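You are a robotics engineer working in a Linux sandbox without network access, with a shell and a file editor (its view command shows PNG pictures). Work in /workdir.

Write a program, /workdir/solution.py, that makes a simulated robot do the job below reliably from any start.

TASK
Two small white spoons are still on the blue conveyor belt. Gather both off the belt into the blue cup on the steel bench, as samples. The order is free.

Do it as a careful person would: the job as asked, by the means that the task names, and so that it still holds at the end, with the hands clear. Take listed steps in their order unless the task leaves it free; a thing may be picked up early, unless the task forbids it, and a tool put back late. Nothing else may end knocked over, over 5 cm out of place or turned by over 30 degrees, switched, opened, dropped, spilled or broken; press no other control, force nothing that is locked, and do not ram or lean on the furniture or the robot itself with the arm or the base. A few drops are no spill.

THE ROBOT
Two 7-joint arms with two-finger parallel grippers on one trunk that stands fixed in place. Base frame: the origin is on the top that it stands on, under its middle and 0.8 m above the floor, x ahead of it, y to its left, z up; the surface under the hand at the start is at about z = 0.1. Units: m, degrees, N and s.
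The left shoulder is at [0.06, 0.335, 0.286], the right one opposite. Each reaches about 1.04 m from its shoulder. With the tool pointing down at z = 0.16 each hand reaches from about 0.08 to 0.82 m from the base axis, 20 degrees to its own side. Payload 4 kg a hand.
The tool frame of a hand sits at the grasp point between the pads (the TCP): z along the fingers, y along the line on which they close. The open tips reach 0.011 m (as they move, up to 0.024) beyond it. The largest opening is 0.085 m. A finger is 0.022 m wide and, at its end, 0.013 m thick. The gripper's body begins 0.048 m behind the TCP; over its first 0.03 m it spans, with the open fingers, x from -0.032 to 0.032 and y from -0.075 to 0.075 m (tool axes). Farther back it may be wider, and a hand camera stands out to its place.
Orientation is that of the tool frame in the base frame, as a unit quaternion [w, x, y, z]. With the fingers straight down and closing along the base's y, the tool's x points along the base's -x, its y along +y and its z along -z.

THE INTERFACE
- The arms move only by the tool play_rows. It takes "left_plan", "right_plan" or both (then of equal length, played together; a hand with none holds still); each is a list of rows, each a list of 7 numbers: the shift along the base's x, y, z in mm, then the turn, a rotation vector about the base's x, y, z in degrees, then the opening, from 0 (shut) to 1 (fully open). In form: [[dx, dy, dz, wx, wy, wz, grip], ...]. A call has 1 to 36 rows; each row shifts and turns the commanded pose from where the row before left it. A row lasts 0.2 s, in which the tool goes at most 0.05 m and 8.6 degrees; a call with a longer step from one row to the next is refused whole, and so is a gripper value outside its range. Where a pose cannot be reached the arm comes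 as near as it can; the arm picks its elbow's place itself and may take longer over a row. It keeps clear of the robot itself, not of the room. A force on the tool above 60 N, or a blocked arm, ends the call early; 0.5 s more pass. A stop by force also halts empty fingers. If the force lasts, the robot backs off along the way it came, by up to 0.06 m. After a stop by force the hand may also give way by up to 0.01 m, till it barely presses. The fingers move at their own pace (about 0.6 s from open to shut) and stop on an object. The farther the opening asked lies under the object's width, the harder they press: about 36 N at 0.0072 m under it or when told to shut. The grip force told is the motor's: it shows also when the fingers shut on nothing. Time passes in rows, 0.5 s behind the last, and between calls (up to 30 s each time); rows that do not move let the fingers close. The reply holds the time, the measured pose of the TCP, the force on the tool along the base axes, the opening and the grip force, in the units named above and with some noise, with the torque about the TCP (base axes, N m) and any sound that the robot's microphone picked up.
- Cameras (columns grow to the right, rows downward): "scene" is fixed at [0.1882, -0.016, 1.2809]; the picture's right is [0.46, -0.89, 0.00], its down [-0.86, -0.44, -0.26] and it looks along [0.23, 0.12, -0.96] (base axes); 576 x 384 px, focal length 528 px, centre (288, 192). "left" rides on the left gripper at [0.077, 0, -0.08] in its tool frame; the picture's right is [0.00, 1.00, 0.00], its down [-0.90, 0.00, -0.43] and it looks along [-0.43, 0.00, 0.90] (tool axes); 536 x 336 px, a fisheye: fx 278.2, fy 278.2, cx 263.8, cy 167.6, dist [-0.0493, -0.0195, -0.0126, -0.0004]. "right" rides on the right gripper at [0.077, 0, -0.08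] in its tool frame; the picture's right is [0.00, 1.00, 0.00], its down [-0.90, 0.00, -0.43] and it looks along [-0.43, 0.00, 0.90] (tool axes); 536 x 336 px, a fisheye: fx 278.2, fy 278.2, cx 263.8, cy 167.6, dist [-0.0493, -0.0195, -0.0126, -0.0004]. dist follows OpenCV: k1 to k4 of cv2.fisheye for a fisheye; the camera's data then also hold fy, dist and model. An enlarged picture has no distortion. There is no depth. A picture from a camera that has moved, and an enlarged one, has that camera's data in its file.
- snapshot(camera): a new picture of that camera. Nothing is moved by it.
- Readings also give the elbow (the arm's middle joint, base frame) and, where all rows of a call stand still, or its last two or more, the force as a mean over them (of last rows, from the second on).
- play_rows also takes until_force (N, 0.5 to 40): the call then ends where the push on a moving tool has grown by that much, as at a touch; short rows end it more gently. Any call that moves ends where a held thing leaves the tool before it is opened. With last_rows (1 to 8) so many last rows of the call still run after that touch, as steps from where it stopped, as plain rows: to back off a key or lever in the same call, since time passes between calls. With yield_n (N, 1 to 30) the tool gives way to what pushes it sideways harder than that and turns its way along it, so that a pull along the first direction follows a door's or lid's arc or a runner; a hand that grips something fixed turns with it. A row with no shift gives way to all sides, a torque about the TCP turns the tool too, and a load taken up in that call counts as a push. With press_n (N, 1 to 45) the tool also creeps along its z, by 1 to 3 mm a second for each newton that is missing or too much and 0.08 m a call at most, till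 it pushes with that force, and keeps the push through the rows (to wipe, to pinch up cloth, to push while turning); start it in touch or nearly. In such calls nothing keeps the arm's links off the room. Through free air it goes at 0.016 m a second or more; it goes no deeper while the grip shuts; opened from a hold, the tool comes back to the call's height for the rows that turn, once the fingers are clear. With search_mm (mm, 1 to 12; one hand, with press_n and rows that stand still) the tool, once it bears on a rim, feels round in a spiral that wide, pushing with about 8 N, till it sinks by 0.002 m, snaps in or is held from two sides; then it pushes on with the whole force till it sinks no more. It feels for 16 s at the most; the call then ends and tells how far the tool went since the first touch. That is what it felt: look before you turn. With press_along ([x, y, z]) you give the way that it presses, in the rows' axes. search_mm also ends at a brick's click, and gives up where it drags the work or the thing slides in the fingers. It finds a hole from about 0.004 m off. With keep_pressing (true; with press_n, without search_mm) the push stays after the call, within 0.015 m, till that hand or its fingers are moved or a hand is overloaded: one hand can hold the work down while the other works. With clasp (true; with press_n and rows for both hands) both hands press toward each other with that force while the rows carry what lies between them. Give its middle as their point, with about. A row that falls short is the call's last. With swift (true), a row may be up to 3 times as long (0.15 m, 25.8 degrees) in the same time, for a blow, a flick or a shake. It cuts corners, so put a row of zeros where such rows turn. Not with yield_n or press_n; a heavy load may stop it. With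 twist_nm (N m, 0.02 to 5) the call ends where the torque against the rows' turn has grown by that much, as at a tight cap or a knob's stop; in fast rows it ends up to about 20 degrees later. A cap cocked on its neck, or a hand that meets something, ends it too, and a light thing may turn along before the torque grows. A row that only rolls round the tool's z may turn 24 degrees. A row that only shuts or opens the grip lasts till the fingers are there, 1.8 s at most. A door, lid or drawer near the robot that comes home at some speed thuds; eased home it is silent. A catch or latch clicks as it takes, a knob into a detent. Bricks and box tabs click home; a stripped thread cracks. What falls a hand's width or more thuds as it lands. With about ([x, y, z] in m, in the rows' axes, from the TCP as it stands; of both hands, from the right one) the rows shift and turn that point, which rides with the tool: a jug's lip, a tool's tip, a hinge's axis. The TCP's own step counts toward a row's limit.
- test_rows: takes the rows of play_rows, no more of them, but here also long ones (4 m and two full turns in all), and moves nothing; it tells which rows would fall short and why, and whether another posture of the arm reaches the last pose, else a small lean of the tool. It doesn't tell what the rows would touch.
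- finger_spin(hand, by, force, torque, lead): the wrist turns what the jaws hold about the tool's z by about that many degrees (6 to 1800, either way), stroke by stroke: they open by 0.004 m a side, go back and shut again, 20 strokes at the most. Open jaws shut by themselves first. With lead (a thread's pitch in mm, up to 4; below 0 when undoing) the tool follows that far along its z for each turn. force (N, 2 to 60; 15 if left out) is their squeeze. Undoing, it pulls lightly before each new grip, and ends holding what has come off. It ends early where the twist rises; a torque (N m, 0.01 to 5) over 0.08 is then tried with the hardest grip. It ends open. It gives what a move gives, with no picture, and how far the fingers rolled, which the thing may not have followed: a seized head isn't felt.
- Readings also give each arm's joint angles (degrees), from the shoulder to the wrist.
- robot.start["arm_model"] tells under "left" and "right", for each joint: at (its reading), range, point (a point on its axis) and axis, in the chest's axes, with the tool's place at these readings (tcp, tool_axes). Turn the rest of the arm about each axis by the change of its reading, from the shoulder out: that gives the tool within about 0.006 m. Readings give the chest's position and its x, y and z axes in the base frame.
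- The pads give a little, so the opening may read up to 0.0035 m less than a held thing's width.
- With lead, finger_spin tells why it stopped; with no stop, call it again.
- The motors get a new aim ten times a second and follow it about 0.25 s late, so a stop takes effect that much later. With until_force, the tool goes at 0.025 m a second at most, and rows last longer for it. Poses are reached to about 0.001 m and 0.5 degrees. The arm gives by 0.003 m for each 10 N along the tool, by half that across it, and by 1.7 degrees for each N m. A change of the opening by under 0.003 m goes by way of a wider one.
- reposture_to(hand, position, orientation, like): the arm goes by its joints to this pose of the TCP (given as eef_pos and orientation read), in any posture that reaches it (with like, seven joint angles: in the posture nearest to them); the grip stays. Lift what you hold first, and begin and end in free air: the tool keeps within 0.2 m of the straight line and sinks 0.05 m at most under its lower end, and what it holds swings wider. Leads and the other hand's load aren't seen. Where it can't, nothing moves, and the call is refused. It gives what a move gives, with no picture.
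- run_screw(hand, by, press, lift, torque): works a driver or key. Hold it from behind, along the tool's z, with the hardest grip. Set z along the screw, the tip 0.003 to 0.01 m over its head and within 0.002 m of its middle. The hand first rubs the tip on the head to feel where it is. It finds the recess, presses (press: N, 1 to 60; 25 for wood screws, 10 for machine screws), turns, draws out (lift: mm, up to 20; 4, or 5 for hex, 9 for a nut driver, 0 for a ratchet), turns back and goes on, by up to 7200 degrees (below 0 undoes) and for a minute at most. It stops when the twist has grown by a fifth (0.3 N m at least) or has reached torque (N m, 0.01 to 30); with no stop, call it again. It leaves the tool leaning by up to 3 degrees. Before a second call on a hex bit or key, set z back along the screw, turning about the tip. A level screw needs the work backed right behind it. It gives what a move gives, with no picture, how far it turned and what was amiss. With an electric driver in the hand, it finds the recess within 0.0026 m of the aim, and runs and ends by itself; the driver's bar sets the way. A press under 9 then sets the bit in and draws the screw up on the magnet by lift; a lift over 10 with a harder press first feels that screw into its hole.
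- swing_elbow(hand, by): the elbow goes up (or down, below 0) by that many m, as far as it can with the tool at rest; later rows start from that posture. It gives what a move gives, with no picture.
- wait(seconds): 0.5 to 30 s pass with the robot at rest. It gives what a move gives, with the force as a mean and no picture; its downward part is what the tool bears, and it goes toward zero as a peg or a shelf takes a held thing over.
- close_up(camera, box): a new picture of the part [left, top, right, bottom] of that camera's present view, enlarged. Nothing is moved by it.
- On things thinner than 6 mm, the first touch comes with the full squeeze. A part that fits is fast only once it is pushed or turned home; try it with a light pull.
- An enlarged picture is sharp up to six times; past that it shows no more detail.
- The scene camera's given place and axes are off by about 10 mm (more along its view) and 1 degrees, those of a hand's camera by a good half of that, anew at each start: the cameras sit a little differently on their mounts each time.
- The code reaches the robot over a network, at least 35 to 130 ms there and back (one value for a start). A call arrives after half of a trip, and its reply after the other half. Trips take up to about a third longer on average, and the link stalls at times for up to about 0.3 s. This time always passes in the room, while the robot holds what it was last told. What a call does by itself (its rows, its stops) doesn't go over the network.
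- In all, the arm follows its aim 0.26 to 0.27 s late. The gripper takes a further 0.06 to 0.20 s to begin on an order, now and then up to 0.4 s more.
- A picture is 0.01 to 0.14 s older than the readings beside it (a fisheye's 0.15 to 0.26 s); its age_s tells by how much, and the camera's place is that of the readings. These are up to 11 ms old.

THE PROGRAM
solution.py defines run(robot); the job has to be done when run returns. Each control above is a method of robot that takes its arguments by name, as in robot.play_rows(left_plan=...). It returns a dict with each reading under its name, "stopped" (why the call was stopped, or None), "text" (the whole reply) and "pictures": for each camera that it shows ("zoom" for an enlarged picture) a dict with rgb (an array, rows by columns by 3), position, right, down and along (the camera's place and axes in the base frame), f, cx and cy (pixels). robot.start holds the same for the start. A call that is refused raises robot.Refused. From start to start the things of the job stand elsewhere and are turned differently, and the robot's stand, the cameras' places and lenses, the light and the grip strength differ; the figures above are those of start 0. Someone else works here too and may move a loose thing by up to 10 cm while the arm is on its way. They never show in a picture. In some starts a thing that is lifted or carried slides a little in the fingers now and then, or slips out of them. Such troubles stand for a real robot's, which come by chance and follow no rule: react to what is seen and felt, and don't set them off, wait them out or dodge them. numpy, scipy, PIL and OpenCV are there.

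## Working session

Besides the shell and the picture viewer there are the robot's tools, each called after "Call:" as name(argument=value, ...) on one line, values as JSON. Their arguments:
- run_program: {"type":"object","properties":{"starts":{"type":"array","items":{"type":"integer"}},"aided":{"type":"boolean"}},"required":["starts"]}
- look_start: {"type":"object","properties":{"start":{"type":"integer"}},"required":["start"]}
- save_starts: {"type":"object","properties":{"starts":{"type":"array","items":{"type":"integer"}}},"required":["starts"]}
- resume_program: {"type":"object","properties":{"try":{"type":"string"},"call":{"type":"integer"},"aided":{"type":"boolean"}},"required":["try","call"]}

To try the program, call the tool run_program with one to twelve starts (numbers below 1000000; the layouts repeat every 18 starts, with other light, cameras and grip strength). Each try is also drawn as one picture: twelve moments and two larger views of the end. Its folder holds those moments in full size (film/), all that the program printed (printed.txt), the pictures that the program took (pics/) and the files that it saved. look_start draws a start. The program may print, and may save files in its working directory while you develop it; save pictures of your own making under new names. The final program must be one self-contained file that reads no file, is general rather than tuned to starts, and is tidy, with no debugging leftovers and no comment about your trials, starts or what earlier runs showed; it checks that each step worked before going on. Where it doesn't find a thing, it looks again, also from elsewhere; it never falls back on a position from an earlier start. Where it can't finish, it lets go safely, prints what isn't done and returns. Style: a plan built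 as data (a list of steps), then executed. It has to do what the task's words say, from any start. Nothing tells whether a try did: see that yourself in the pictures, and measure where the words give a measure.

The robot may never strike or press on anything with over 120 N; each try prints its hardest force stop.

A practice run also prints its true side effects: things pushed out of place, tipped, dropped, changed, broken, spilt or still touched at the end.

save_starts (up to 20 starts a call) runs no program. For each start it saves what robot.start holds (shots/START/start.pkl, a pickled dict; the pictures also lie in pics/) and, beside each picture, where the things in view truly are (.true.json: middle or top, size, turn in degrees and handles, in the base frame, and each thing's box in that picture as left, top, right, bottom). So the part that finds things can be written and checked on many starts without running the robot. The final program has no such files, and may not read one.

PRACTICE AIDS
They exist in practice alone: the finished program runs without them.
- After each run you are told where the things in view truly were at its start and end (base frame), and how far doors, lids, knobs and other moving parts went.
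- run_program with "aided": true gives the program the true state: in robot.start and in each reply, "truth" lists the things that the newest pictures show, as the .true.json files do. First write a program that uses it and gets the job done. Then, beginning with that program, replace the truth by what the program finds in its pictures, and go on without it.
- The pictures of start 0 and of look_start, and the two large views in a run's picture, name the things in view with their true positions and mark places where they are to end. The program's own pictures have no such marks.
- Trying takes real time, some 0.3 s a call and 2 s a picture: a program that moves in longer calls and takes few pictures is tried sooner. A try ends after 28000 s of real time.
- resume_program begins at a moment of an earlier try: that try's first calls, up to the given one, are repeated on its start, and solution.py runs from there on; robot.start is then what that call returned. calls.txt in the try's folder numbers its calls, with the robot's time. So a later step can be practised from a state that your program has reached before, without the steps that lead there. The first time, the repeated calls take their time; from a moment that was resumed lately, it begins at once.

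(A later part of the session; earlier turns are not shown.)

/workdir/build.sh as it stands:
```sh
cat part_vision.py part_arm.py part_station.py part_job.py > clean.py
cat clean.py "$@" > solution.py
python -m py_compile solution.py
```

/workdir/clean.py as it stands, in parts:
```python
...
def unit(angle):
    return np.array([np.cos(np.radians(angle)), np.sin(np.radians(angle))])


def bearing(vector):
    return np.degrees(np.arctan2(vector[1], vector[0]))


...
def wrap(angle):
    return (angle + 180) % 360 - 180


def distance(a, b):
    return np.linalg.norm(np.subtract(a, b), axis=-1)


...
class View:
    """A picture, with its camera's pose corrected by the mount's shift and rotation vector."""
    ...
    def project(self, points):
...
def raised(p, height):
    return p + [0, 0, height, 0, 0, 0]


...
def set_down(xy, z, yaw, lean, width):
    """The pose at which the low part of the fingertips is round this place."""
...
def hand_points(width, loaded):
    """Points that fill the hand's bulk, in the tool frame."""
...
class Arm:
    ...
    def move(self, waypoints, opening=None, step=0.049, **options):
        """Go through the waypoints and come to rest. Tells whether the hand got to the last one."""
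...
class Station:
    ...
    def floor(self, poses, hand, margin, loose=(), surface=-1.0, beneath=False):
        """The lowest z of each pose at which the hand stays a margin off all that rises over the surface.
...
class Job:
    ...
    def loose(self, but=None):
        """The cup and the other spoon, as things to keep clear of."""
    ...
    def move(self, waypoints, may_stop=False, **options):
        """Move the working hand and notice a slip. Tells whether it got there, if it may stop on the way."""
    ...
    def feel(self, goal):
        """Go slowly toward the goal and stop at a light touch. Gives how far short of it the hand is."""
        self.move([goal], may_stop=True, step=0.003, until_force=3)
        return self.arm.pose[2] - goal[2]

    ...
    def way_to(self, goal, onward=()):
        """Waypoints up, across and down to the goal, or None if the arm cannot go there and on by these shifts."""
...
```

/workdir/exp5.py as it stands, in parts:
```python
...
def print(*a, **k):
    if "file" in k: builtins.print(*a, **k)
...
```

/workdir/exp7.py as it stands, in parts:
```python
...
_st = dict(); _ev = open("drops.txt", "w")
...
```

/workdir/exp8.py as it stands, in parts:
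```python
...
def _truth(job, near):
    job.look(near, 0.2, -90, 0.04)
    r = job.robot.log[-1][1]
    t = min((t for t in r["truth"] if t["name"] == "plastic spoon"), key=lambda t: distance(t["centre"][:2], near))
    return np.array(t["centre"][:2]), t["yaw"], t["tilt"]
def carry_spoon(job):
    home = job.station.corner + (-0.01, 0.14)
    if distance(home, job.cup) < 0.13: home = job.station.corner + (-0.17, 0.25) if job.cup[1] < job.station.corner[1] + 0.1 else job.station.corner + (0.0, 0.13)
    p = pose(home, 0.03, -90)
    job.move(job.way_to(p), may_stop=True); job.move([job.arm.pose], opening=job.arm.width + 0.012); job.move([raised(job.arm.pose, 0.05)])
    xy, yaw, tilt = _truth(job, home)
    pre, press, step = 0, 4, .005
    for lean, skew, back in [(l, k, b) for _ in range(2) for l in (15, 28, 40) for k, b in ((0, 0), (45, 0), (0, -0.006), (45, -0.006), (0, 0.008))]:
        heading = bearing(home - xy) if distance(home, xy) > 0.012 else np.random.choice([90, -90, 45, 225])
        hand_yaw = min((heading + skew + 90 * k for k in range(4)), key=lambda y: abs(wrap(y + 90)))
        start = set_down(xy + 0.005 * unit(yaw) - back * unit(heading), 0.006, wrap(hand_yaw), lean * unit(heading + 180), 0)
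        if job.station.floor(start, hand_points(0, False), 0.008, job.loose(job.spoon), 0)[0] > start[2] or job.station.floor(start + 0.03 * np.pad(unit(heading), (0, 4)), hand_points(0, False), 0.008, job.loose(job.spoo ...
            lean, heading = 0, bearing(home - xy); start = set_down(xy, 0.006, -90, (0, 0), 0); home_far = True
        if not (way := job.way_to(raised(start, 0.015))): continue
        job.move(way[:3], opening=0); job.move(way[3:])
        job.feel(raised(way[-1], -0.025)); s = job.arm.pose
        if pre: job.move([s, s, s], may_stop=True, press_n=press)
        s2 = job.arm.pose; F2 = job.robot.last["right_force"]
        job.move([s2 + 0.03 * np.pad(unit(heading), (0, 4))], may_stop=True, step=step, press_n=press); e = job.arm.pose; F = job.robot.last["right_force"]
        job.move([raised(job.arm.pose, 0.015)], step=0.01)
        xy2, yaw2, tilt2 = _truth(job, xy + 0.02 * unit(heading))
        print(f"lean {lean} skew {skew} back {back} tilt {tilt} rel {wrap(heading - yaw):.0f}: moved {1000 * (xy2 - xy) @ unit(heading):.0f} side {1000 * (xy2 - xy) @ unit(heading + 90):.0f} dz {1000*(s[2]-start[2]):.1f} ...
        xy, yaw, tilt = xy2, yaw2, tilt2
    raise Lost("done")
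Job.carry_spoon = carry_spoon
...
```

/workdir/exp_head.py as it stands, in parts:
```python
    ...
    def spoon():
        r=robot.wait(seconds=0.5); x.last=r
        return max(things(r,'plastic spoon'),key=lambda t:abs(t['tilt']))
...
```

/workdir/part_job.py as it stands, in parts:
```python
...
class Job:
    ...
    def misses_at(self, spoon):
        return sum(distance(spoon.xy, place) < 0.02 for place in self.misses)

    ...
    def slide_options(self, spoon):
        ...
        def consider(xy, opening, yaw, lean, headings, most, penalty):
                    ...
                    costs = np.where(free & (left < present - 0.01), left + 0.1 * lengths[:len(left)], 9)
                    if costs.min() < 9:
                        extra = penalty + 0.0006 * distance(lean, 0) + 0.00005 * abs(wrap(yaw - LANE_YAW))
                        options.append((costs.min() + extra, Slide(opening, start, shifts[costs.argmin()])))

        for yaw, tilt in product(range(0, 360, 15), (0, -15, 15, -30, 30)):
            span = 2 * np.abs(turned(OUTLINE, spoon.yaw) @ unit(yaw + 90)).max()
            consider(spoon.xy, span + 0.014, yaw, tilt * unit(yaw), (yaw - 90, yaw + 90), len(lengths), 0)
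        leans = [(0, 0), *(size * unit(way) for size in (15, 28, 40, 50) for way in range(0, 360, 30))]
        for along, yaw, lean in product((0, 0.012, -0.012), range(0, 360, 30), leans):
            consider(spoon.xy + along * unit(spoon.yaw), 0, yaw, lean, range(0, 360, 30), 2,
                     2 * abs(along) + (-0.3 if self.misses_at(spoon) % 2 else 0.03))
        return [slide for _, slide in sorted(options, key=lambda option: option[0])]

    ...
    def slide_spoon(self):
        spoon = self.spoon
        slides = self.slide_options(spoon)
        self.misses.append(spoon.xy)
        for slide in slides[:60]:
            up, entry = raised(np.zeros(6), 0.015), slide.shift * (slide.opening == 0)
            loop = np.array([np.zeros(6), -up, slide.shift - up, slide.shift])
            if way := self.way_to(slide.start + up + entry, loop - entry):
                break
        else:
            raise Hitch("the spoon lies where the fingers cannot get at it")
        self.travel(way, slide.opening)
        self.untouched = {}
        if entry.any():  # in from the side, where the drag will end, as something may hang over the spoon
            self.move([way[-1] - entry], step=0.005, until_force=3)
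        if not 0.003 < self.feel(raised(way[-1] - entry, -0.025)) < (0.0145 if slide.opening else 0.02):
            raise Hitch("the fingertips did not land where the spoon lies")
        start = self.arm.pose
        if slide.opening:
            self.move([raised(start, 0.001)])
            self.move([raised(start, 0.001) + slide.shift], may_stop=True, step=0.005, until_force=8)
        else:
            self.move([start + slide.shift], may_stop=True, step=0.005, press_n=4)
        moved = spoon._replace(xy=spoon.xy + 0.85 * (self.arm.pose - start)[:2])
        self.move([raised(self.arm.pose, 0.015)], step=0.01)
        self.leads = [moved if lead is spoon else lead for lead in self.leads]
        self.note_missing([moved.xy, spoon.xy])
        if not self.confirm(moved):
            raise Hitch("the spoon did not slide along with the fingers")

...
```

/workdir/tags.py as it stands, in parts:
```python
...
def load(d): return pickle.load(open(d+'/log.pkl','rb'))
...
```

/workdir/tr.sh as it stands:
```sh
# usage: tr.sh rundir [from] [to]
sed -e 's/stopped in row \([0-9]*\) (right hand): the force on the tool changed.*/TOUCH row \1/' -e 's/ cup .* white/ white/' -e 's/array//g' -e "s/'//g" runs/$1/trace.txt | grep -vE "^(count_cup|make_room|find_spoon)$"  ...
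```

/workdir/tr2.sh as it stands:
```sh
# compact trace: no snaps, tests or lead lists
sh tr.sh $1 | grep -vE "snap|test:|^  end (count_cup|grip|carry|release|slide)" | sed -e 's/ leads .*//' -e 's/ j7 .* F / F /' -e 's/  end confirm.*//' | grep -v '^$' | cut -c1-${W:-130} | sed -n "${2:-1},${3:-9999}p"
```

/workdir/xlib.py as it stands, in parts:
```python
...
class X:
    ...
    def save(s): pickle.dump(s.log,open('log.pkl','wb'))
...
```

Call:
run_program(starts=[17], aided=true)

```text
start 17: the program ran to its end; ended at 502 s after 404 calls; force stops 0; side effects: none; picture: runs/028_start17/film.png
truly, at the start (base frame, m): plastic spoon middle [0.538, -0.038, 0.103], turned 22.0 degrees; sample cup middle [0.098, 0.189, 0.028], turned -168.0 degrees; plastic spoon middle [0.412, -0.097, 0.103], turned 144.0 degrees; encoder arm middle [0.331, 0.081, 0.129], turned to -0.0 degrees (shut 0.0, open 100.0); measuring wheel middle [0.315, 0.044, 0.132], turned to -0.0 degrees (shut 0.0, open 360.0); pressure knob middle [0.5, 0.484, 0.232], turned to 180.0 degrees (shut 0.0, open 180.0); catch tray middle [0.254, -0.121, 0.025], turned -90.0 degrees; tub lid middle [0.3, 0.355, 0.056], turned -90.0 degrees; batch tub middle [0.3, 0.355, 0.029], turned -90.0 degrees; air shut-off valve middle [0.5, 0.55, 0.231], turned to 90.0 degrees (shut 0.0, open 90.0); scorched spoon middle [0.329, -0.395, 0.007], turned -93.0 degrees; sensor cable middle [0.642, -0.453, 0.14]; air hose middle [0.771, 0.325, 0.151]; valve cable middle [0.733, 0.33, 0.088]; condensate cup middle [0.5, 0.489, 0.035], turned -90.0 degrees; inspection dish middle [0.295, -0.425, 0.008], turned -90.0 degrees
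truly, at the end (base frame, m): plastic spoon middle [0.538, -0.038, 0.103], turned 22.0 degrees; sample cup middle [0.098, 0.189, 0.028], turned -168.0 degrees; plastic spoon middle [0.254, 0.195, 0.003], turned 139.0 degrees; encoder arm middle [0.331, 0.081, 0.129], turned to -0.0 degrees (shut 0.0, open 100.0); measuring wheel middle [0.315, 0.044, 0.132], turned to -0.0 degrees (shut 0.0, open 360.0); air shut-off valve middle [0.5, 0.55, 0.231], turned to 90.0 degrees (shut 0.0, open 90.0); tub lid middle [0.3, 0.355, 0.056], turned -90.0 degrees; pressure knob middle [0.5, 0.484, 0.232], turned to 180.0 degrees (shut 0.0, open 180.0); batch tub middle [0.3, 0.355, 0.029], turned -90.0 degrees; catch tray middle [0.254, -0.121, 0.025], turned -90.0 degrees; tare key middle [0.162, 0.457, 0.036], slid to -0.0 (shut 0.0, open 0.002); pre-inked stamp middle [0.29, 0.7, 0.038], turned -90.0 degrees; spray bottle middle [0.53, 0.7, 0.135], turned -70.0 degrees; marker pen middle [0.34, 0.62, 0.009], turned -10.0 degrees; sponge middle [0.4, 0.7, 0.016]; bench scale middle [0.23, 0.5, 0.021], turned -90.0 degrees
truly, parts that move: encoder arm turns from 0 (shut) to 100 (open) degrees: -0 at the start, -0 to -0 on the way, -0 at the end; measuring wheel turns from 0 (shut) to 360 (open) degrees: -0 at the start, -0 to -0 on the way, -0 at the end; pressure knob turns from 0 (shut) to 180 (open) degrees: 180 at the start, 180 to 180 on the way, 180 at the end; air shut-off valve turns from 0 (shut) to 90 (open) degrees: 90 at the start, 90 to 90 on the way, 90 at the end; tare key slides from 0 (shut) to 2 (open) mm: -0 at the start, -0 to -0 on the way, -0 at the end
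put spoon 1 in the cup: done
Not done: put spoon 1 in the cup; put spoon 2 in the cup; see that no spoon is left on the belt
```

```bash
cd /workdir && sort -s -k2,2n -k4,4n -k6,6n runs/028_start17/drags.txt
```

```text
lean 0 skew 0 back -0.006 tilt 0 rel 23: moved 26 side 1 dz 0.3 0.3 -0.1 F [0.2, -1.2, 5.8]
lean 0 skew 0 back -0.006 tilt 0 rel -147: moved 25 side 1 dz 0.2 0.2 0.3 F [-0.4, -0.1, 5.9]
lean 0 skew 0 back -0.006 tilt 0 rel 74: moved 25 side 1 dz 0.1 0.1 0.2 F [-0.1, -0.2, 4.8]
lean 0 skew 0 back -0.006 tilt 0 rel -118: moved 27 side -1 dz 0.3 0.3 0.0 F [-1.3, 0.1, 5.5]
lean 0 skew 0 back -0.006 tilt 0 rel 48: moved 27 side -1 dz 0.3 0.3 -0.1 F [1.5, -0.1, 4.6]
lean 0 skew 0 back 0 tilt 0 rel 13: moved 25 side 1 dz 0.4 0.4 -0.1 F [-0.1, -1.5, 4.4]
lean 0 skew 0 back 0 tilt 0 rel -154: moved 27 side 1 dz 0.1 0.1 0.1 F [-0.6, 1.0, 3.0]
lean 0 skew 0 back 0 tilt 0 rel 45: moved 25 side 1 dz 0.2 0.2 0.2 F [0.2, -1.0, 3.3]
lean 0 skew 0 back 0 tilt 0 rel -116: moved 25 side -0 dz 0.2 0.2 0.0 F [-1.7, 1.1, 3.9]
lean 0 skew 0 back 0 tilt 0 rel 49: moved 28 side -1 dz 0.2 0.2 0.2 F [1.2, -0.2, 4.4]
lean 0 skew 0 back 0.008 tilt 0 rel 26: moved 27 side 0 dz 0.1 0.1 0.1 F [1.0, -1.2, 4.3]
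lean 0 skew 0 back 0.008 tilt 0 rel 86: moved 28 side -0 dz 0.1 0.1 0.2 F [2.4, -0.3, 3.3]
lean 0 skew 0 back 0.008 tilt 0 rel -126: moved 25 side -0 dz 0.3 0.3 0.2 F [-1.3, -0.1, 4.6]
lean 0 skew 0 back 0.008 tilt 0 rel 49: moved 26 side -1 dz 0.2 0.2 0.4 F [1.0, -0.6, 3.7]
lean 0 skew 45 back -0.006 tilt 0 rel -156: moved 25 side 0 dz 0.3 0.3 0.1 F [0.5, 0.9, 3.0]
lean 0 skew 45 back -0.006 tilt 0 rel 55: moved 28 side 2 dz 0.2 0.2 0.0 F [0.1, -1.5, 4.7]
lean 0 skew 45 back -0.006 tilt 0 rel -101: moved 28 side 1 dz 0.2 0.2 0.1 F [-0.5, 1.1, 4.7]
lean 0 skew 45 back -0.006 tilt 0 rel 58: moved 26 side -1 dz 0.2 0.2 0.2 F [2.1, 1.3, 3.2]
lean 0 skew 45 back -0.006 tilt 0 rel -133: moved 26 side 0 dz 0.3 0.3 0.1 F [-1.2, -0.3, 5.1]
lean 0 skew 45 back 0 tilt 0 rel -163: moved 28 side 1 dz 0.1 0.1 0.0 F [-0.2, 1.1, 4.5]
lean 0 skew 45 back 0 tilt 0 rel 33: moved 29 side 0 dz 0.2 0.2 0.2 F [0.1, -1.6, 4.6]
lean 0 skew 45 back 0 tilt 0 rel -130: moved 27 side 1 dz 0.2 0.2 0.1 F [-0.9, 0.7, 3.9]
lean 0 skew 45 back 0 tilt 0 rel 62: moved 25 side 0 dz 0.4 0.4 0.2 F [1.7, 0.0, 4.1]
lean 0 skew 45 back 0 tilt 0 rel -135: moved 27 side 1 dz 0.4 0.4 0.2 F [-0.9, -0.3, 4.2]
lean 15 skew 0 back -0.006 tilt 0 rel -122: moved 0 side -6 dz -1.4 -1.4 -7.7 F [-1.8, -1.0, 6.1]
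lean 15 skew 0 back 0 tilt 0 rel -95: moved -21 side -12 dz -1.2 -1.2 -7.5 F [-3.1, -0.3, 5.7]
lean 15 skew 0 back 0.008 tilt 0 rel -114: moved 29 side 1 dz -1.6 -1.6 -1.9 F [-0.8, -0.5, 4.2]
lean 15 skew 45 back -0.006 tilt 0 rel -118: moved -3 side -1 dz -3.1 -3.1 -7.2 F [-2.4, 0.2, 4.3]
lean 15 skew 45 back 0 tilt 0 rel -127: moved 2 side -3 dz -2.4 -2.4 -7.3 F [-2.0, -0.2, 5.6]
lean 28 skew 0 back 0.008 tilt 0 rel -121: moved 26 side -0 dz -2.9 -2.9 -3.5 F [-3.5, 1.7, 7.9]
```

```bash
cd /workdir && python - <<'EOF'
s = open('exp8.py').read()
a = s.index("    pre, press, step = 0"); b = s.index("    raise Lost")
s = s[:a] + '''    home = job.station.corner + (-0.0, 0.11)
    def drag(xy, heading, length, start):
        if not (way := job.way_to(raised(start, 0.015))): return None
        job.move(way[:3], opening=0); job.move(way[3:])
        job.feel(raised(way[-1], -0.025)); s = job.arm.pose
        job.move([s + length * np.pad(unit(heading), (0, 4))], may_stop=True, step=0.005, press_n=4); e = job.arm.pose
        job.move([raised(job.arm.pose, 0.015)], step=0.01)
        return s, e
    rng = np.random.default_rng(1)
    for lean, skew, back in [(l, k, b) for l in (15, 28, 40, 50) for k, b in ((0, 0.005), (0, 0.009), (45, 0.009), (0, 0.013), (45, 0.013), (30, 0.02), (0, 0))]:
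        if distance(home, xy) > 0.025:
            drag(xy, bearing(home - xy), distance(home, xy), set_down(xy, 0.006, -90, (0, 0), 0))
            xy, yaw, tilt = _truth(job, home)
        for _ in range(40):
            heading = rng.uniform(60, 190)
            hand_yaw = wrap(heading + skew + 90 * rng.integers(4))
            start = set_down(xy + 0.005 * unit(yaw) - back * unit(heading), 0.006, hand_yaw, lean * unit(heading + 180), 0)
            ps = np.array([start, start + 0.03 * np.pad(unit(heading), (0, 4))])
            if (job.station.floor(ps, hand_points(0, False), 0.008, job.loose(job.spoon), 0) <= start[2]).all() and (r := drag(xy, heading, 0.03, start)): break
        else: continue
        s, e = r
        xy2, yaw2, tilt2 = _truth(job, xy + 0.02 * unit(heading))
        print(f"lean {lean} skew {skew} back {back} tilt {tilt} rel {wrap(heading - yaw):.0f} hand {wrap(hand_yaw - heading):.0f}: moved {1000 * (xy2 - xy) @ unit(heading):.0f} side {1000 * (xy2 - xy) @ unit(heading + 90):.0f} dz {1000*(s[2]-start[2]):.1f} {1000*(e[2]-start[2]):.1f}", file=_ev, flush=True)
        xy, yaw, tilt = xy2, yaw2, tilt2
''' + s[b:]
open('exp8.py', 'w').write(s)
EOF
sh build.sh harness.py exp8.py
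```

```text
(no output)
```

Call:
run_program(starts=[17], aided=true)

```text
start 17: the program ran to its end; ended at 937 s after 665 calls; force stops 0; side effects: none; picture: runs/029_start17/film.png
truly, at the start (base frame, m): plastic spoon middle [0.538, -0.038, 0.103], turned 22.0 degrees; sample cup middle [0.098, 0.189, 0.028], turned -168.0 degrees; plastic spoon middle [0.412, -0.097, 0.103], turned 144.0 degrees; encoder arm middle [0.331, 0.081, 0.129], turned to -0.0 degrees (shut 0.0, open 100.0); measuring wheel middle [0.315, 0.044, 0.132], turned to -0.0 degrees (shut 0.0, open 360.0); pressure knob middle [0.5, 0.484, 0.232], turned to 180.0 degrees (shut 0.0, open 180.0); catch tray middle [0.254, -0.121, 0.025], turned -90.0 degrees; tub lid middle [0.3, 0.355, 0.056], turned -90.0 degrees; batch tub middle [0.3, 0.355, 0.029], turned -90.0 degrees; air shut-off valve middle [0.5, 0.55, 0.231], turned to 90.0 degrees (shut 0.0, open 90.0); scorched spoon middle [0.329, -0.395, 0.007], turned -93.0 degrees; sensor cable middle [0.642, -0.453, 0.14]; air hose middle [0.771, 0.325, 0.151]; valve cable middle [0.733, 0.33, 0.088]; condensate cup middle [0.5, 0.489, 0.035], turned -90.0 degrees; inspection dish middle [0.295, -0.425, 0.008], turned -90.0 degrees
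truly, at the end (base frame, m): plastic spoon middle [0.266, 0.18, 0.003], turned -22.0 degrees; sample cup middle [0.098, 0.189, 0.028], turned -168.0 degrees; plastic spoon middle [0.275, 0.19, 0.007], turned 92.0 degrees; encoder arm middle [0.331, 0.081, 0.129], turned to -0.0 degrees (shut 0.0, open 100.0); measuring wheel middle [0.315, 0.044, 0.132], turned to -0.0 degrees (shut 0.0, open 360.0); air shut-off valve middle [0.5, 0.55, 0.231], turned to 90.0 degrees (shut 0.0, open 90.0); tub lid middle [0.3, 0.355, 0.056], turned -90.0 degrees; pressure knob middle [0.5, 0.484, 0.232], turned to 180.0 degrees (shut 0.0, open 180.0); batch tub middle [0.3, 0.355, 0.029], turned -90.0 degrees; catch tray middle [0.254, -0.121, 0.025], turned -90.0 degrees; tare key middle [0.162, 0.457, 0.036], slid to -0.0 (shut 0.0, open 0.002); pre-inked stamp middle [0.29, 0.7, 0.038], turned -90.0 degrees; spray bottle middle [0.53, 0.7, 0.135], turned -70.0 degrees; marker pen middle [0.34, 0.62, 0.009], turned -10.0 degrees; sponge middle [0.4, 0.7, 0.016]; bench scale middle [0.23, 0.5, 0.021], turned -90.0 degrees
truly, parts that move: encoder arm turns from 0 (shut) to 100 (open) degrees: -0 at the start, -0 to -0 on the way, -0 at the end; measuring wheel turns from 0 (shut) to 360 (open) degrees: -0 at the start, -0 to -0 on the way, -0 at the end; pressure knob turns from 0 (shut) to 180 (open) degrees: 180 at the start, 180 to 180 on the way, 180 at the end; air shut-off valve turns from 0 (shut) to 90 (open) degrees: 90 at the start, 90 to 90 on the way, 90 at the end; tare key slides from 0 (shut) to 2 (open) mm: -0 at the start, -0 to -0 on the way, -0 at the end; front pusher slides from 0 (shut) to 60 (open) mm: 0 at the start, 0 to 0 on the way, 0 at the end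; main switch turns from 0 (shut) to 90 (open) degrees: 90 at the start, 90 to 90 on the way, 90 at the end; speed dial turns from 0 (shut) to 120 (open) degrees: 0 at the start, 0 to 0 on the way, 0 at the end
put spoon 1 in the cup: the hand did not get there (out of reach)
put spoon 1 in the cup: the hand did not get there (out of reach)
put spoon 1 in the cup: done
Not done: put spoon 1 in the cup; put spoon 2 in the cup; see that no spoon is left on the belt
```

```bash
cd /workdir && cat runs/029_start17/drags.txt
```

```text
lean 15 skew 0 back 0.005 tilt 0 rel 41 hand -90: moved 28 side -1 dz -1.3 -1.7
lean 15 skew 0 back 0.009 tilt 0 rel 82 hand 90: moved 28 side -0 dz -1.9 -2.0
lean 15 skew 45 back 0.009 tilt 0 rel 40 hand 135: moved 25 side -2 dz -1.1 -2.0
lean 15 skew 0 back 0.013 tilt 0 rel -28 hand -90: moved 25 side -0 dz -1.2 -2.0
lean 15 skew 45 back 0.013 tilt 0 rel 11 hand 135: moved 26 side 9 dz -1.2 -3.5
lean 15 skew 30 back 0.02 tilt 0 rel 83 hand 120: moved 29 side 4 dz -7.2 -7.6
lean 15 skew 0 back 0 tilt 0 rel 5 hand 90: moved 14 side -1 dz -1.3 -3.5
lean 28 skew 0 back 0.005 tilt 0 rel 96 hand 90: moved 30 side 0 dz -4.7 -5.8
lean 28 skew 0 back 0.009 tilt 0 rel 38 hand 180: moved 8 side -1 dz 0.2 -0.1
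lean 28 skew 45 back 0.009 tilt 0 rel 3 hand -135: moved 17 side -11 dz -1.8 -6.1
lean 28 skew 0 back 0.013 tilt 0 rel 19 hand 90: moved 21 side -1 dz -2.3 -3.3
lean 15 skew 0 back 0.005 tilt 12 rel 19 hand -90: moved 30 side -2 dz 5.0 4.3
lean 15 skew 0 back 0.009 tilt 172 rel 170 hand 90: moved 25 side -4 dz 0.7 0.6
lean 15 skew 45 back 0.009 tilt 172 rel 137 hand 135: moved 25 side 0 dz 1.0 0.2
lean 15 skew 0 back 0.013 tilt 180 rel 75 hand -90: moved 31 side 2 dz -6.3 -7.4
lean 15 skew 45 back 0.013 tilt 180 rel 116 hand 135: moved 29 side -0 dz -1.0 -1.6
lean 15 skew 30 back 0.02 tilt 180 rel 170 hand 120: moved 30 side -1 dz -5.8 -6.3
lean 15 skew 0 back 0 tilt 180 rel -160 hand 90: moved 27 side -1 dz -1.4 -1.5
lean 28 skew 0 back 0.005 tilt 180 rel 143 hand 180: moved 16 side -1 dz 0.0 -0.5
lean 28 skew 0 back 0.009 tilt 180 rel 141 hand 90: moved 12 side -1 dz -3.6 -3.5
lean 28 skew 45 back 0.009 tilt 180 rel 175 hand 135: moved 26 side 1 dz -1.8 -3.0
lean 28 skew 0 back 0.013 tilt 180 rel 134 hand -180: moved 28 side -2 dz -3.5 -3.8
lean 28 skew 45 back 0.013 tilt 180 rel -176 hand 135: moved 40 side -5 dz -2.9 -8.1
lean 28 skew 30 back 0.02 tilt 180 rel 150 hand -150: moved 27 side -1 dz -6.0 -7.3
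```

```bash
cd /workdir && cat ed.py && python - <<'EOF'
s = open('part_job.py').read()
a = s.index("        leans = [(0, 0), *(size * unit(way)"); b = s.index("        return [slide for _, slide in sorted(options")
s = s[:a] + '''        leans = [(0, 0), *product((15, 28, 40, 50), range(0, 360, 30))]
        penalty = -0.3 if self.misses_at(spoon) % 2 else 0.03
        for yaw, (size, way) in product(range(0, 360, 30), leans):
            lean = size * unit(way)
            if size:  # a leaning fingertip holds best with its low edge behind the spoon's middle
                consider(spoon.xy + 0.011 * unit(way), 0, yaw, lean, range(way + 120, way + 241, 30), 2, penalty)
            for along in (0, 0.012, -0.012):
                consider(spoon.xy + along * unit(spoon.yaw), 0, yaw, lean, range(0, 360, 30), 2,
                         penalty + 2 * abs(along) + 0.03 * bool(size))
''' + s[b:]
old = "if not 0.003 < self.feel(raised(way[-1] - entry, -0.025)) < (0.0145 if slide.opening else 0.02):"
new = "if not 0.003 < self.feel(raised(way[-1] - entry, -0.027)) < (0.0165 if slide.opening else 0.022):"
assert old in s
s = s.replace(old, new)
open('part_job.py', 'w').write(s)
EOF
sh build.sh harness.py exp7.py
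```

```text
def sub(f,a,b):
    s=open(f).read(); assert s.count(a)==1,(f,a,s.count(a)); open(f,'w').write(s.replace(a,b))
def between(f,a,b,new):
    s=open(f).read(); assert s.count(a)==1,(f,a,s.count(a)); i=s.index(a); j=s.index(b,i+1); open(f,'w').write(s[:i]+new+s[j:])
V,A,S,J='part_vision.py','part_arm.py','part_station.py','part_job.py'
```

Call:
run_program(starts=[17], aided=true)

```text
start 17: the program ran to its end; ended at 542 s after 340 calls; force stops 0; side effects: none; picture: runs/030_start17/film.png
truly, at the start (base frame, m): plastic spoon middle [0.538, -0.038, 0.103], turned 22.0 degrees; sample cup middle [0.098, 0.189, 0.028], turned -168.0 degrees; plastic spoon middle [0.412, -0.097, 0.103], turned 144.0 degrees; encoder arm middle [0.331, 0.081, 0.129], turned to -0.0 degrees (shut 0.0, open 100.0); measuring wheel middle [0.315, 0.044, 0.132], turned to -0.0 degrees (shut 0.0, open 360.0); pressure knob middle [0.5, 0.484, 0.232], turned to 180.0 degrees (shut 0.0, open 180.0); catch tray middle [0.254, -0.121, 0.025], turned -90.0 degrees; tub lid middle [0.3, 0.355, 0.056], turned -90.0 degrees; batch tub middle [0.3, 0.355, 0.029], turned -90.0 degrees; air shut-off valve middle [0.5, 0.55, 0.231], turned to 90.0 degrees (shut 0.0, open 90.0); scorched spoon middle [0.329, -0.395, 0.007], turned -93.0 degrees; sensor cable middle [0.642, -0.453, 0.14]; air hose middle [0.771, 0.325, 0.151]; valve cable middle [0.733, 0.33, 0.088]; condensate cup middle [0.5, 0.489, 0.035], turned -90.0 degrees; inspection dish middle [0.295, -0.425, 0.008], turned -90.0 degrees
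truly, at the end (base frame, m): plastic spoon middle [0.386, 0.096, 0.003], turned 175.0 degrees; sample cup middle [0.098, 0.189, 0.028], turned -168.0 degrees; plastic spoon middle [0.412, -0.097, 0.103], turned 144.0 degrees; measuring wheel middle [0.315, 0.044, 0.132], turned to -0.0 degrees (shut 0.0, open 360.0); encoder arm middle [0.331, 0.081, 0.129], turned to -0.0 degrees (shut 0.0, open 100.0); air shut-off valve middle [0.5, 0.55, 0.231], turned to 90.0 degrees (shut 0.0, open 90.0); pressure knob middle [0.5, 0.484, 0.232], turned to 180.0 degrees (shut 0.0, open 180.0); tub lid middle [0.3, 0.355, 0.056], turned -90.0 degrees; batch tub middle [0.3, 0.355, 0.029], turned -90.0 degrees; catch tray middle [0.254, -0.121, 0.025], turned -90.0 degrees; pre-inked stamp middle [0.29, 0.7, 0.038], turned -90.0 degrees; spray bottle middle [0.53, 0.7, 0.135], turned -70.0 degrees; marker pen middle [0.34, 0.62, 0.009], turned -10.0 degrees; tare key middle [0.162, 0.457, 0.036], slid to -0.0 (shut 0.0, open 0.002); sponge middle [0.4, 0.7, 0.016]; bench scale middle [0.23, 0.5, 0.021], turned -90.0 degrees
truly, parts that move: encoder arm turns from 0 (shut) to 100 (open) degrees: -0 at the start, -0 to -0 on the way, -0 at the end; measuring wheel turns from 0 (shut) to 360 (open) degrees: -0 at the start, -0 to -0 on the way, -0 at the end; pressure knob turns from 0 (shut) to 180 (open) degrees: 180 at the start, 180 to 180 on the way, 180 at the end; air shut-off valve turns from 0 (shut) to 90 (open) degrees: 90 at the start, 90 to 90 on the way, 90 at the end; tare key slides from 0 (shut) to 2 (open) mm: -0 at the start, -0 to -0 on the way, -0 at the end; front pusher slides from 0 (shut) to 60 (open) mm: 0 at the start, 0 to 0 on the way, 0 at the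 end; start button slides from 0 (shut) to 4 (open) mm: -0 at the start, -0 to -0 on the way, -0 at the end; speed dial turns from 0 (shut) to 120 (open) degrees: 0 at the start, 0 to 0 on the way, 0 at the end
```

```bash
cd /workdir && cat runs/030_start17/drops.txt; grep -c . runs/030_start17/trace.txt; grep HITCH runs/030_start17/trace.txt
```

```text
drop at (0.016, 0.04) t 75.2
       find_spoon [([0.021, 0.03, 0.003], -9.0, 180)]
       confirm [([0.014, 0.038, 0.003], -10.0, 180)]
       confirm [([0.003, 0.043, 0.003], -13.0, 180)]
       confirm [([-0.016, 0.074, 0.003], -12.0, 180)]
       confirm [([-0.033, 0.11, 0.003], -19.0, 180)]
   recovered at [-0.04   0.114] t 269.6
drop at (0.1, 0.045) t 294.2
       find_spoon [([0.104, 0.039, 0.003], 175.0, 0)]
315
  HITCH laid down
  HITCH laid down
  HITCH the spoon lies where the fingers cannot get at it
  HITCH the spoon lies where the fingers cannot get at it
  HITCH no spoon was found outside the cup
  HITCH no spoon was found outside the cup
  HITCH no spoon was found outside the cup
  HITCH the spoon lies where the fingers cannot get at it
  HITCH no spoon was found outside the cup
  HITCH no spoon that the hand can get at was found
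```

```bash
cd /workdir && sed -i 's/^_places = .*/_places = [(0.016, 0.04), (-0.03, 0.045), (-0.01, 0.05)]/' exp7.py && cat >> exp7.py <<'EOF'
_sort = Job.confirm_a_lead
def confirm_a_lead(job, least):
    if not _st.get("open"): job.leads = [l for l in job.leads if l.face_up] or job.leads
    return _sort(job, least)
Job.confirm_a_lead = confirm_a_lead
EOF
sh build.sh harness.py exp7.py
```

```text
(no output)
```

Call:
run_program(starts=[17], aided=true)

```text
start 17: the program ran to its end; ended at 813 s after 548 calls; force stops 0; side effects: none; picture: runs/031_start17/film.png
truly, at the start (base frame, m): plastic spoon middle [0.538, -0.038, 0.103], turned 22.0 degrees; sample cup middle [0.098, 0.189, 0.028], turned -168.0 degrees; plastic spoon middle [0.412, -0.097, 0.103], turned 144.0 degrees; encoder arm middle [0.331, 0.081, 0.129], turned to -0.0 degrees (shut 0.0, open 100.0); measuring wheel middle [0.315, 0.044, 0.132], turned to -0.0 degrees (shut 0.0, open 360.0); pressure knob middle [0.5, 0.484, 0.232], turned to 180.0 degrees (shut 0.0, open 180.0); catch tray middle [0.254, -0.121, 0.025], turned -90.0 degrees; tub lid middle [0.3, 0.355, 0.056], turned -90.0 degrees; batch tub middle [0.3, 0.355, 0.029], turned -90.0 degrees; air shut-off valve middle [0.5, 0.55, 0.231], turned to 90.0 degrees (shut 0.0, open 90.0); scorched spoon middle [0.329, -0.395, 0.007], turned -93.0 degrees; sensor cable middle [0.642, -0.453, 0.14]; air hose middle [0.771, 0.325, 0.151]; valve cable middle [0.733, 0.33, 0.088]; condensate cup middle [0.5, 0.489, 0.035], turned -90.0 degrees; inspection dish middle [0.295, -0.425, 0.008], turned -90.0 degrees
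truly, at the end (base frame, m): plastic spoon middle [0.538, -0.038, 0.103], turned 22.0 degrees; sample cup middle [0.098, 0.189, 0.028], turned -168.0 degrees; plastic spoon middle [0.253, 0.092, 0.003], turned 72.0 degrees; measuring wheel middle [0.315, 0.044, 0.132], turned to -0.0 degrees (shut 0.0, open 360.0); encoder arm middle [0.331, 0.081, 0.129], turned to -0.0 degrees (shut 0.0, open 100.0); air shut-off valve middle [0.5, 0.55, 0.231], turned to 90.0 degrees (shut 0.0, open 90.0); pressure knob middle [0.5, 0.484, 0.232], turned to 180.0 degrees (shut 0.0, open 180.0); spray bottle trigger middle [0.518, 0.734, 0.225], turned to -0.0 degrees (shut 0.0, open 20.0); catch tray middle [0.255, -0.124, 0.025], turned -90.0 degrees; tub lid middle [0.3, 0.355, 0.056], turned -90.0 degrees; pre-inked stamp middle [0.29, 0.7, 0.038], turned -90.0 degrees; spray bottle middle [0.53, 0.7, 0.135], turned -70.0 degrees; batch tub middle [0.3, 0.355, 0.029], turned -90.0 degrees; marker pen middle [0.34, 0.62, 0.009], turned -10.0 degrees; sponge middle [0.4, 0.7, 0.016]; bench scale middle [0.23, 0.5, 0.021], turned -90.0 degrees
truly, parts that move: encoder arm turns from 0 (shut) to 100 (open) degrees: -0 at the start, -0 to -0 on the way, -0 at the end; measuring wheel turns from 0 (shut) to 360 (open) degrees: -0 at the start, -0 to -0 on the way, -0 at the end; pressure knob turns from 0 (shut) to 180 (open) degrees: 180 at the start, 180 to 180 on the way, 180 at the end; air shut-off valve turns from 0 (shut) to 90 (open) degrees: 90 at the start, 90 to 90 on the way, 90 at the end; tare key slides from 0 (shut) to 2 (open) mm: -0 at the start, -0 to -0 on the way, -0 at the end; front pusher slides from 0 (shut) to 60 (open) mm: 0 at the start, 0 to 0 on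 the way, 0 at the end; start button slides from 0 (shut) to 4 (open) mm: -0 at the start, -0 to -0 on the way, -0 at the end; speed dial turns from 0 (shut) to 120 (open) degrees: 0 at the start, 0 to 0 on the way, 0 at the end
```

```bash
cd /workdir && cat runs/031_start17/drops.txt; grep HITCH runs/031_start17/trace.txt
```

```text
drop at (0.016, 0.04) t 86.4
       find_spoon [([0.021, 0.045, 0.003], 109.0, 0)]
       confirm [([0.004, 0.073, 0.003], 109.0, 0)]
       confirm [([-0.027, 0.066, 0.003], 122.0, 0)]
       confirm [([-0.026, 0.102, 0.003], 123.0, 0)]
   recovered at [-0.027  0.106] t 236.5
drop at (-0.03, 0.045) t 258.4
       find_spoon [([-0.031, 0.035, 0.003], 87.0, 0)]
       confirm [([-0.031, 0.035, 0.003], 88.0, 0)]
       confirm [([-0.032, 0.035, 0.003], 85.0, 0)]
       confirm [([-0.031, 0.036, 0.003], 83.0, 0)]
       confirm [([-0.031, 0.036, 0.003], 80.0, 0)]
       confirm [([-0.031, 0.035, 0.003], 78.0, 0)]
       confirm [([-0.031, 0.035, 0.003], 76.0, 0)]
       confirm [([-0.031, 0.035, 0.003], 72.0, 0)]
  HITCH the spoon is no longer where it was
  HITCH laid down
  HITCH laid down
  HITCH no spoon was found outside the cup
  HITCH no spoon was found outside the cup
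  HITCH no spoon was found outside the cup
  HITCH no spoon was found outside the cup
  HITCH no spoon that the hand can get at was found
```

```bash
cd /workdir && W=150 sh tr2.sh 031_start17 | awk '/laid down/{n++} n>=2' | grep -A9 slide_spoon | head -60; sh tr2.sh 031_start17 | grep -B7 "laid down" | tail -8
```

```text
slide_spoon
   296.8 r n6 [0.2538, 0.1504, 0.2096] w 0.0003 F [1.4, 0.1, -0.2]  
   304.5 r n35 [0.2546, 0.1497, 0.0475] w 0.0003 F [-0.3, 0.1, -0.5] {until_force: 5} 
   307.4 r n11 [0.2525, 0.1091, 0.0476] w 0.0003 F [-0.9, -0.2, -0.3] {until_force: 3} 
   309.8 r n12 [0.254, 0.1106, 0.0304] w 0.0003 F [-0.9, 0.5, 0.6] {until_force: 3} TOUCH row 9
   312.6 r n11 [0.2553, 0.1471, 0.0261] w 0.0003 F [-0.2, -4.6, 6.6] {press_n: 4} 
   314.1 r n4 [0.2542, 0.1478, 0.0376] w 0.0003 F [0.7, 0.8, -0.2]  
confirm (([0.254, 0.123]), 88, 0.0, 0.71)
   316.7 r n8 [0.2534, 0.1477, 0.2103] w 0.0003 F [-0.7, -0.9, 0.2]  
   318.5 r n6 [0.1008, 0.1269, 0.2116] w 0.0852 F [1.0, 0.8, 0.6]  
--
slide_spoon
   335.3 r n4 [0.2544, 0.0964, 0.2155] w 0.0852 F [-0.3, 0.0, -1.4]  
   337.2 r n6 [0.2548, 0.1503, 0.2149] w 0.0001 F [0.1, 0.0, -0.3]  
   345.1 r n36 [0.2541, 0.1512, 0.049] w 0.0001 F [-0.4, -0.4, -0.8] {until_force: 5} 
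   347.9 r n11 [0.2554, 0.1091, 0.0462] w 0.0001 F [-0.8, 0.5, 0.0] {until_force: 3} 
   350.0 r n11 [0.2539, 0.1093, 0.0308] w 0.0001 F [0.6, -0.4, 0.8] {until_force: 3} TOUCH row 7
   352.9 r n11 [0.2553, 0.1441, 0.0263] w 0.0001 F [-0.6, -6.1, 10.7] {press_n: 4} 
   354.4 r n4 [0.2545, 0.1463, 0.0364] w 0.0001 F [0.1, -0.4, 0.0]  
confirm (([0.255, 0.121]), 87, 0.0, 0.68)
   356.9 r n8 [0.2544, 0.1461, 0.2119] w 0.0001 F [0.4, -0.7, 0.8]  
--
slide_spoon
   374.9 r n6 [0.253, 0.1525, 0.2133] w 0.0 F [0.7, -0.3, 0.1]  
   382.8 r n36 [0.2528, 0.151, 0.046] w 0.0 F [-0.8, 0.6, -0.1] {until_force: 5} 
   385.7 r n11 [0.256, 0.1108, 0.049] w 0.0 F [0.1, -0.4, 0.0] {until_force: 3} 
   388.0 r n12 [0.2545, 0.1104, 0.0305] w 0.0 F [0.9, 0.8, 0.4] {until_force: 3} TOUCH row 8
   390.9 r n11 [0.2553, 0.1463, 0.0263] w 0.0 F [0.9, -4.5, 9.6] {press_n: 4} 
   392.3 r n4 [0.2534, 0.1479, 0.0371] w 0.0 F [-0.9, 0.2, 0.1]  
confirm (([0.254, 0.122]), 85, 0.0, 0.71)
   394.9 r n8 [0.2549, 0.1484, 0.2121] w 0.0 F [0.0, -0.1, -1.0]  
   396.8 r n6 [0.0981, 0.1272, 0.211] w 0.0851 F [-0.1, -0.2, 0.4]  
--
slide_spoon
   413.2 r n6 [0.2549, 0.1504, 0.2129] w 0.0 F [0.5, 0.4, 0.0]  
   421.1 r n36 [0.2539, 0.1547, 0.0465] w 0.0 F [-0.3, -1.0, -0.1] {until_force: 5} 
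   423.9 r n11 [0.2545, 0.11, 0.0476] w 0.0 F [-0.4, -0.4, 0.1] {until_force: 3} 
   426.3 r n12 [0.2544, 0.1096, 0.0306] w 0.0 F [0.8, 0.5, 0.9] {until_force: 3} TOUCH row 9
   429.1 r n11 [0.2552, 0.1455, 0.0261] w 0.0 F [1.3, -4.6, 7.8] {press_n: 4} 
   430.6 r n4 [0.2544, 0.1469, 0.0369] w 0.0 F [-0.5, 0.7, -0.3]  
confirm (([0.254, 0.123]), 82, 0.0, 0.85)
   433.2 r n8 [0.2528, 0.145, 0.2111] w 0.0 F [0.5, 0.5, -0.4]  
   435.0 r n6 [0.0988, 0.128, 0.2114] w 0.0853 F [0.4, 0.1, 0.2]  
--
slide_spoon
   572.5 r n6 [0.2538, 0.152, 0.2116] w 0.0 F [0.3, -0.2, 1.1]  
   580.2 r n35 [0.2536, 0.152, 0.0462] w 0.0 F [0.2, -0.3, 0.2] {until_force: 5} 
   583.0 r n11 [0.2546, 0.1116, 0.0479] w 0.0 F [0.5, 0.2, 0.1] {until_force: 3} 
   585.2 r n12 [0.2548, 0.1107, 0.0302] w 0.0 F [-0.4, -0.2, 0.8] {until_force: 3} TOUCH row 8
   588.1 r n11 [0.2552, 0.1473, 0.0263] w 0.0 F [1.5, -5.4, 9.5] {press_n: 4} 
   589.6 r n4 [0.254, 0.1484, 0.0374] w 0.0 F [-0.5, -1.0, 0.2]  
confirm (([0.253, 0.124]), 82, 0.0, 0.77)
   592.2 r n8 [0.2553, 0.1495, 0.212] w 0.0 F [-0.3, 0.1, 0.6]  
   594.0 r n6 [0.0997, 0.1272, 0.2104] w 0.0853 F [0.5, 0.5, 0.6]  
--
slide_spoon
   608.3 r n6 [0.2542, 0.1534, 0.2132] w 0.0003 F [-0.7, -0.6, -0.1]  
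   616.1 r n36 [0.2537, 0.1491, 0.0466] w 0.0003 F [0.1, -0.4, 0.2] {until_force: 5} 
   618.8 r n10 [0.2553, 0.1107, 0.0479] w 0.0003 F [0.8, -0.3, 0.1] {until_force: 3} 
   621.2 r n12 [0.2543, 0.1099, 0.0304] w 0.0003 F [0.9, -0.4, -0.1] {until_force: 3} TOUCH row 9
   236.5 r n4 [0.257, 0.1632, 0.0435] w 0.0249 F [0.5, 0.1, -1.0]  
carry_spoon
   247.2 r n12 [0.2552, 0.163, 0.2182] w 0.0247 F [0.2, -0.3, -0.5]  
   250.0 r n11 [0.252, 0.1618, 0.0435] w 0.0247 F [-0.8, -1.0, 0.0]  
   253.3 r n13 [0.2559, 0.1085, 0.0453] w 0.0247 F [-0.1, 0.2, -0.1] {until_force: 3} 
   255.1 r n3 [0.2558, 0.1085, 0.0452] w 0.0372 F [0.3, -0.7, 0.4]  
   258.4 r n13 [0.2523, 0.1613, 0.0445] w 0.0372 F [-0.6, 0.5, 0.9]  
  HITCH laid down
```

```bash
cd /workdir && ls runs/031_start17/ runs/031_start17/pics | head -30; sh tr.sh 031_start17 | awk '/laid down/{n++} n>=2' | grep -E "snap|^confirm" | head -12 | cut -c1-100; cat t20.py | head -30
```

```text
runs/031_start17/:
calls.txt
drops.txt
film
film.png
log.pkl
pics
printed.txt
solution.py
trace.txt

runs/031_start17/pics:
000_left.json
000_left.png
000_right.json
000_right.png
000_scene.json
000_scene.png
003_scene.json
003_scene.png
007_right.json
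007_right.png
012_right.json
012_right.png
017_right.json
017_right.png
018_scene.json
018_scene.png
022_right.json
022_right.png
   snap 24 right [([0.538, -0.038, 0.103], 22.0, 180), ([0.098, 0.189, 0.028], -168.0, 0), ([0.253, 
   snap 25 right [([0.538, -0.038, 0.103], 22.0, 180), ([0.098, 0.189, 0.028], -168.0, 0), ([0.253, 
   snap 26 right [([0.538, -0.038, 0.103], 22.0, 180), ([0.098, 0.189, 0.028], -168.0, 0), ([0.253, 
confirm (([0.253, 0.091]), 87, 0.0, 0.81)
   snap 27 right [([0.538, -0.038, 0.103], 22.0, 180), ([0.098, 0.189, 0.028], -168.0, 0), ([0.253, 
   snap 28 right [([0.538, -0.038, 0.103], 22.0, 180), ([0.098, 0.189, 0.028], -168.0, 0), ([0.253, 
confirm (([0.254, 0.123]), 88, 0.0, 0.71)
   snap 29 right [([0.538, -0.038, 0.103], 22.0, 180), ([0.098, 0.189, 0.028], -168.0, 0), ([0.253, 
   snap 30 right [([0.538, -0.038, 0.103], 22.0, 180), ([0.098, 0.189, 0.028], -168.0, 0), ([0.253, 
confirm (([0.255, 0.121]), 87, 0.0, 0.68)
   snap 31 right [([0.538, -0.038, 0.103], 22.0, 180), ([0.098, 0.189, 0.028], -168.0, 0), ([0.252, 
   snap 32 right [([0.538, -0.038, 0.103], 22.0, 180), ([0.098, 0.189, 0.028], -168.0, 0), ([0.252, 
import json, sys, glob
from PIL import Image
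from clean import *
def load(p):
    d = json.load(open(p + ".json")); d["rgb"] = np.array(Image.open(p + ".png").convert("RGB"))
    for k in ("position","right","down","along"): d[k] = np.array(d[k])
    return d
if __name__ == "__main__":
    ps = sorted(p[:-4] for p in glob.glob(sys.argv[1] + "/pics/*.png"))
    ds = [load(p) for p in ps]
    print(find_belt([View(d) for d in ds[:4]]))
    for i in range(4, len(ds), 3): print([p[-9:] for p in ps[i:i+3]], find_belt([View(d) for d in ds[i:i+3]]))
    ims = [cv2.resize(d["rgb"], (402, 252), interpolation=cv2.INTER_AREA) for d in ds[:12]]
    Image.fromarray(np.vstack([np.hstack(ims[i:i+4]) for i in (0, 4, 8)])).save("m.png")
```

```bash
cd /workdir && python - <<'EOF'
import pickle, numpy as np, cv2
from PIL import Image
from clean import *
log = pickle.load(open('runs/031_start17/log.pkl','rb'))
ims=[]
for i in (22,23,24,28):
    p = log[i][1]['pictures']['right']; print(i, log[i][0], np.round(p['position'],3), np.round(p['along'],2))
    v = View(p, np.array([-0.0012,-0.0008,-0.0059,0.0046,-0.0011,-0.0027]))
    im = cv2.resize(p['rgb'], None, fx=1.5, fy=1.5, interpolation=cv2.INTER_CUBIC)
    for z,c in ((0,(255,0,0)),(0.05,(0,255,0)),(0.08,(255,255,0)),(0.125,(255,0,255))):
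        for x in np.arange(-0.088,-0.019,0.017):
            u = v.project(np.array([0.284+x,0.057+0.024,z]))*1.5
            cv2.circle(im,(int(u[0]),int(u[1])),2,c,-1)
    ims.append(im)
Image.fromarray(np.vstack([np.hstack(ims[:2]),np.hstack(ims[2:])])).save('m.png')
EOF
```

```text
22 grip_spoon [0.214 0.228 0.115] [ 0.24 -0.36 -0.9 ]
23 carry_spoon [0.258 0.215 0.079] [-0.01 -0.8  -0.6 ]
24 find_spoon [0.346 0.187 0.31 ] [-0.   -0.43 -0.9 ]
28 confirm [0.253 0.226 0.292] [ 0.01 -0.44 -0.9 ]
```

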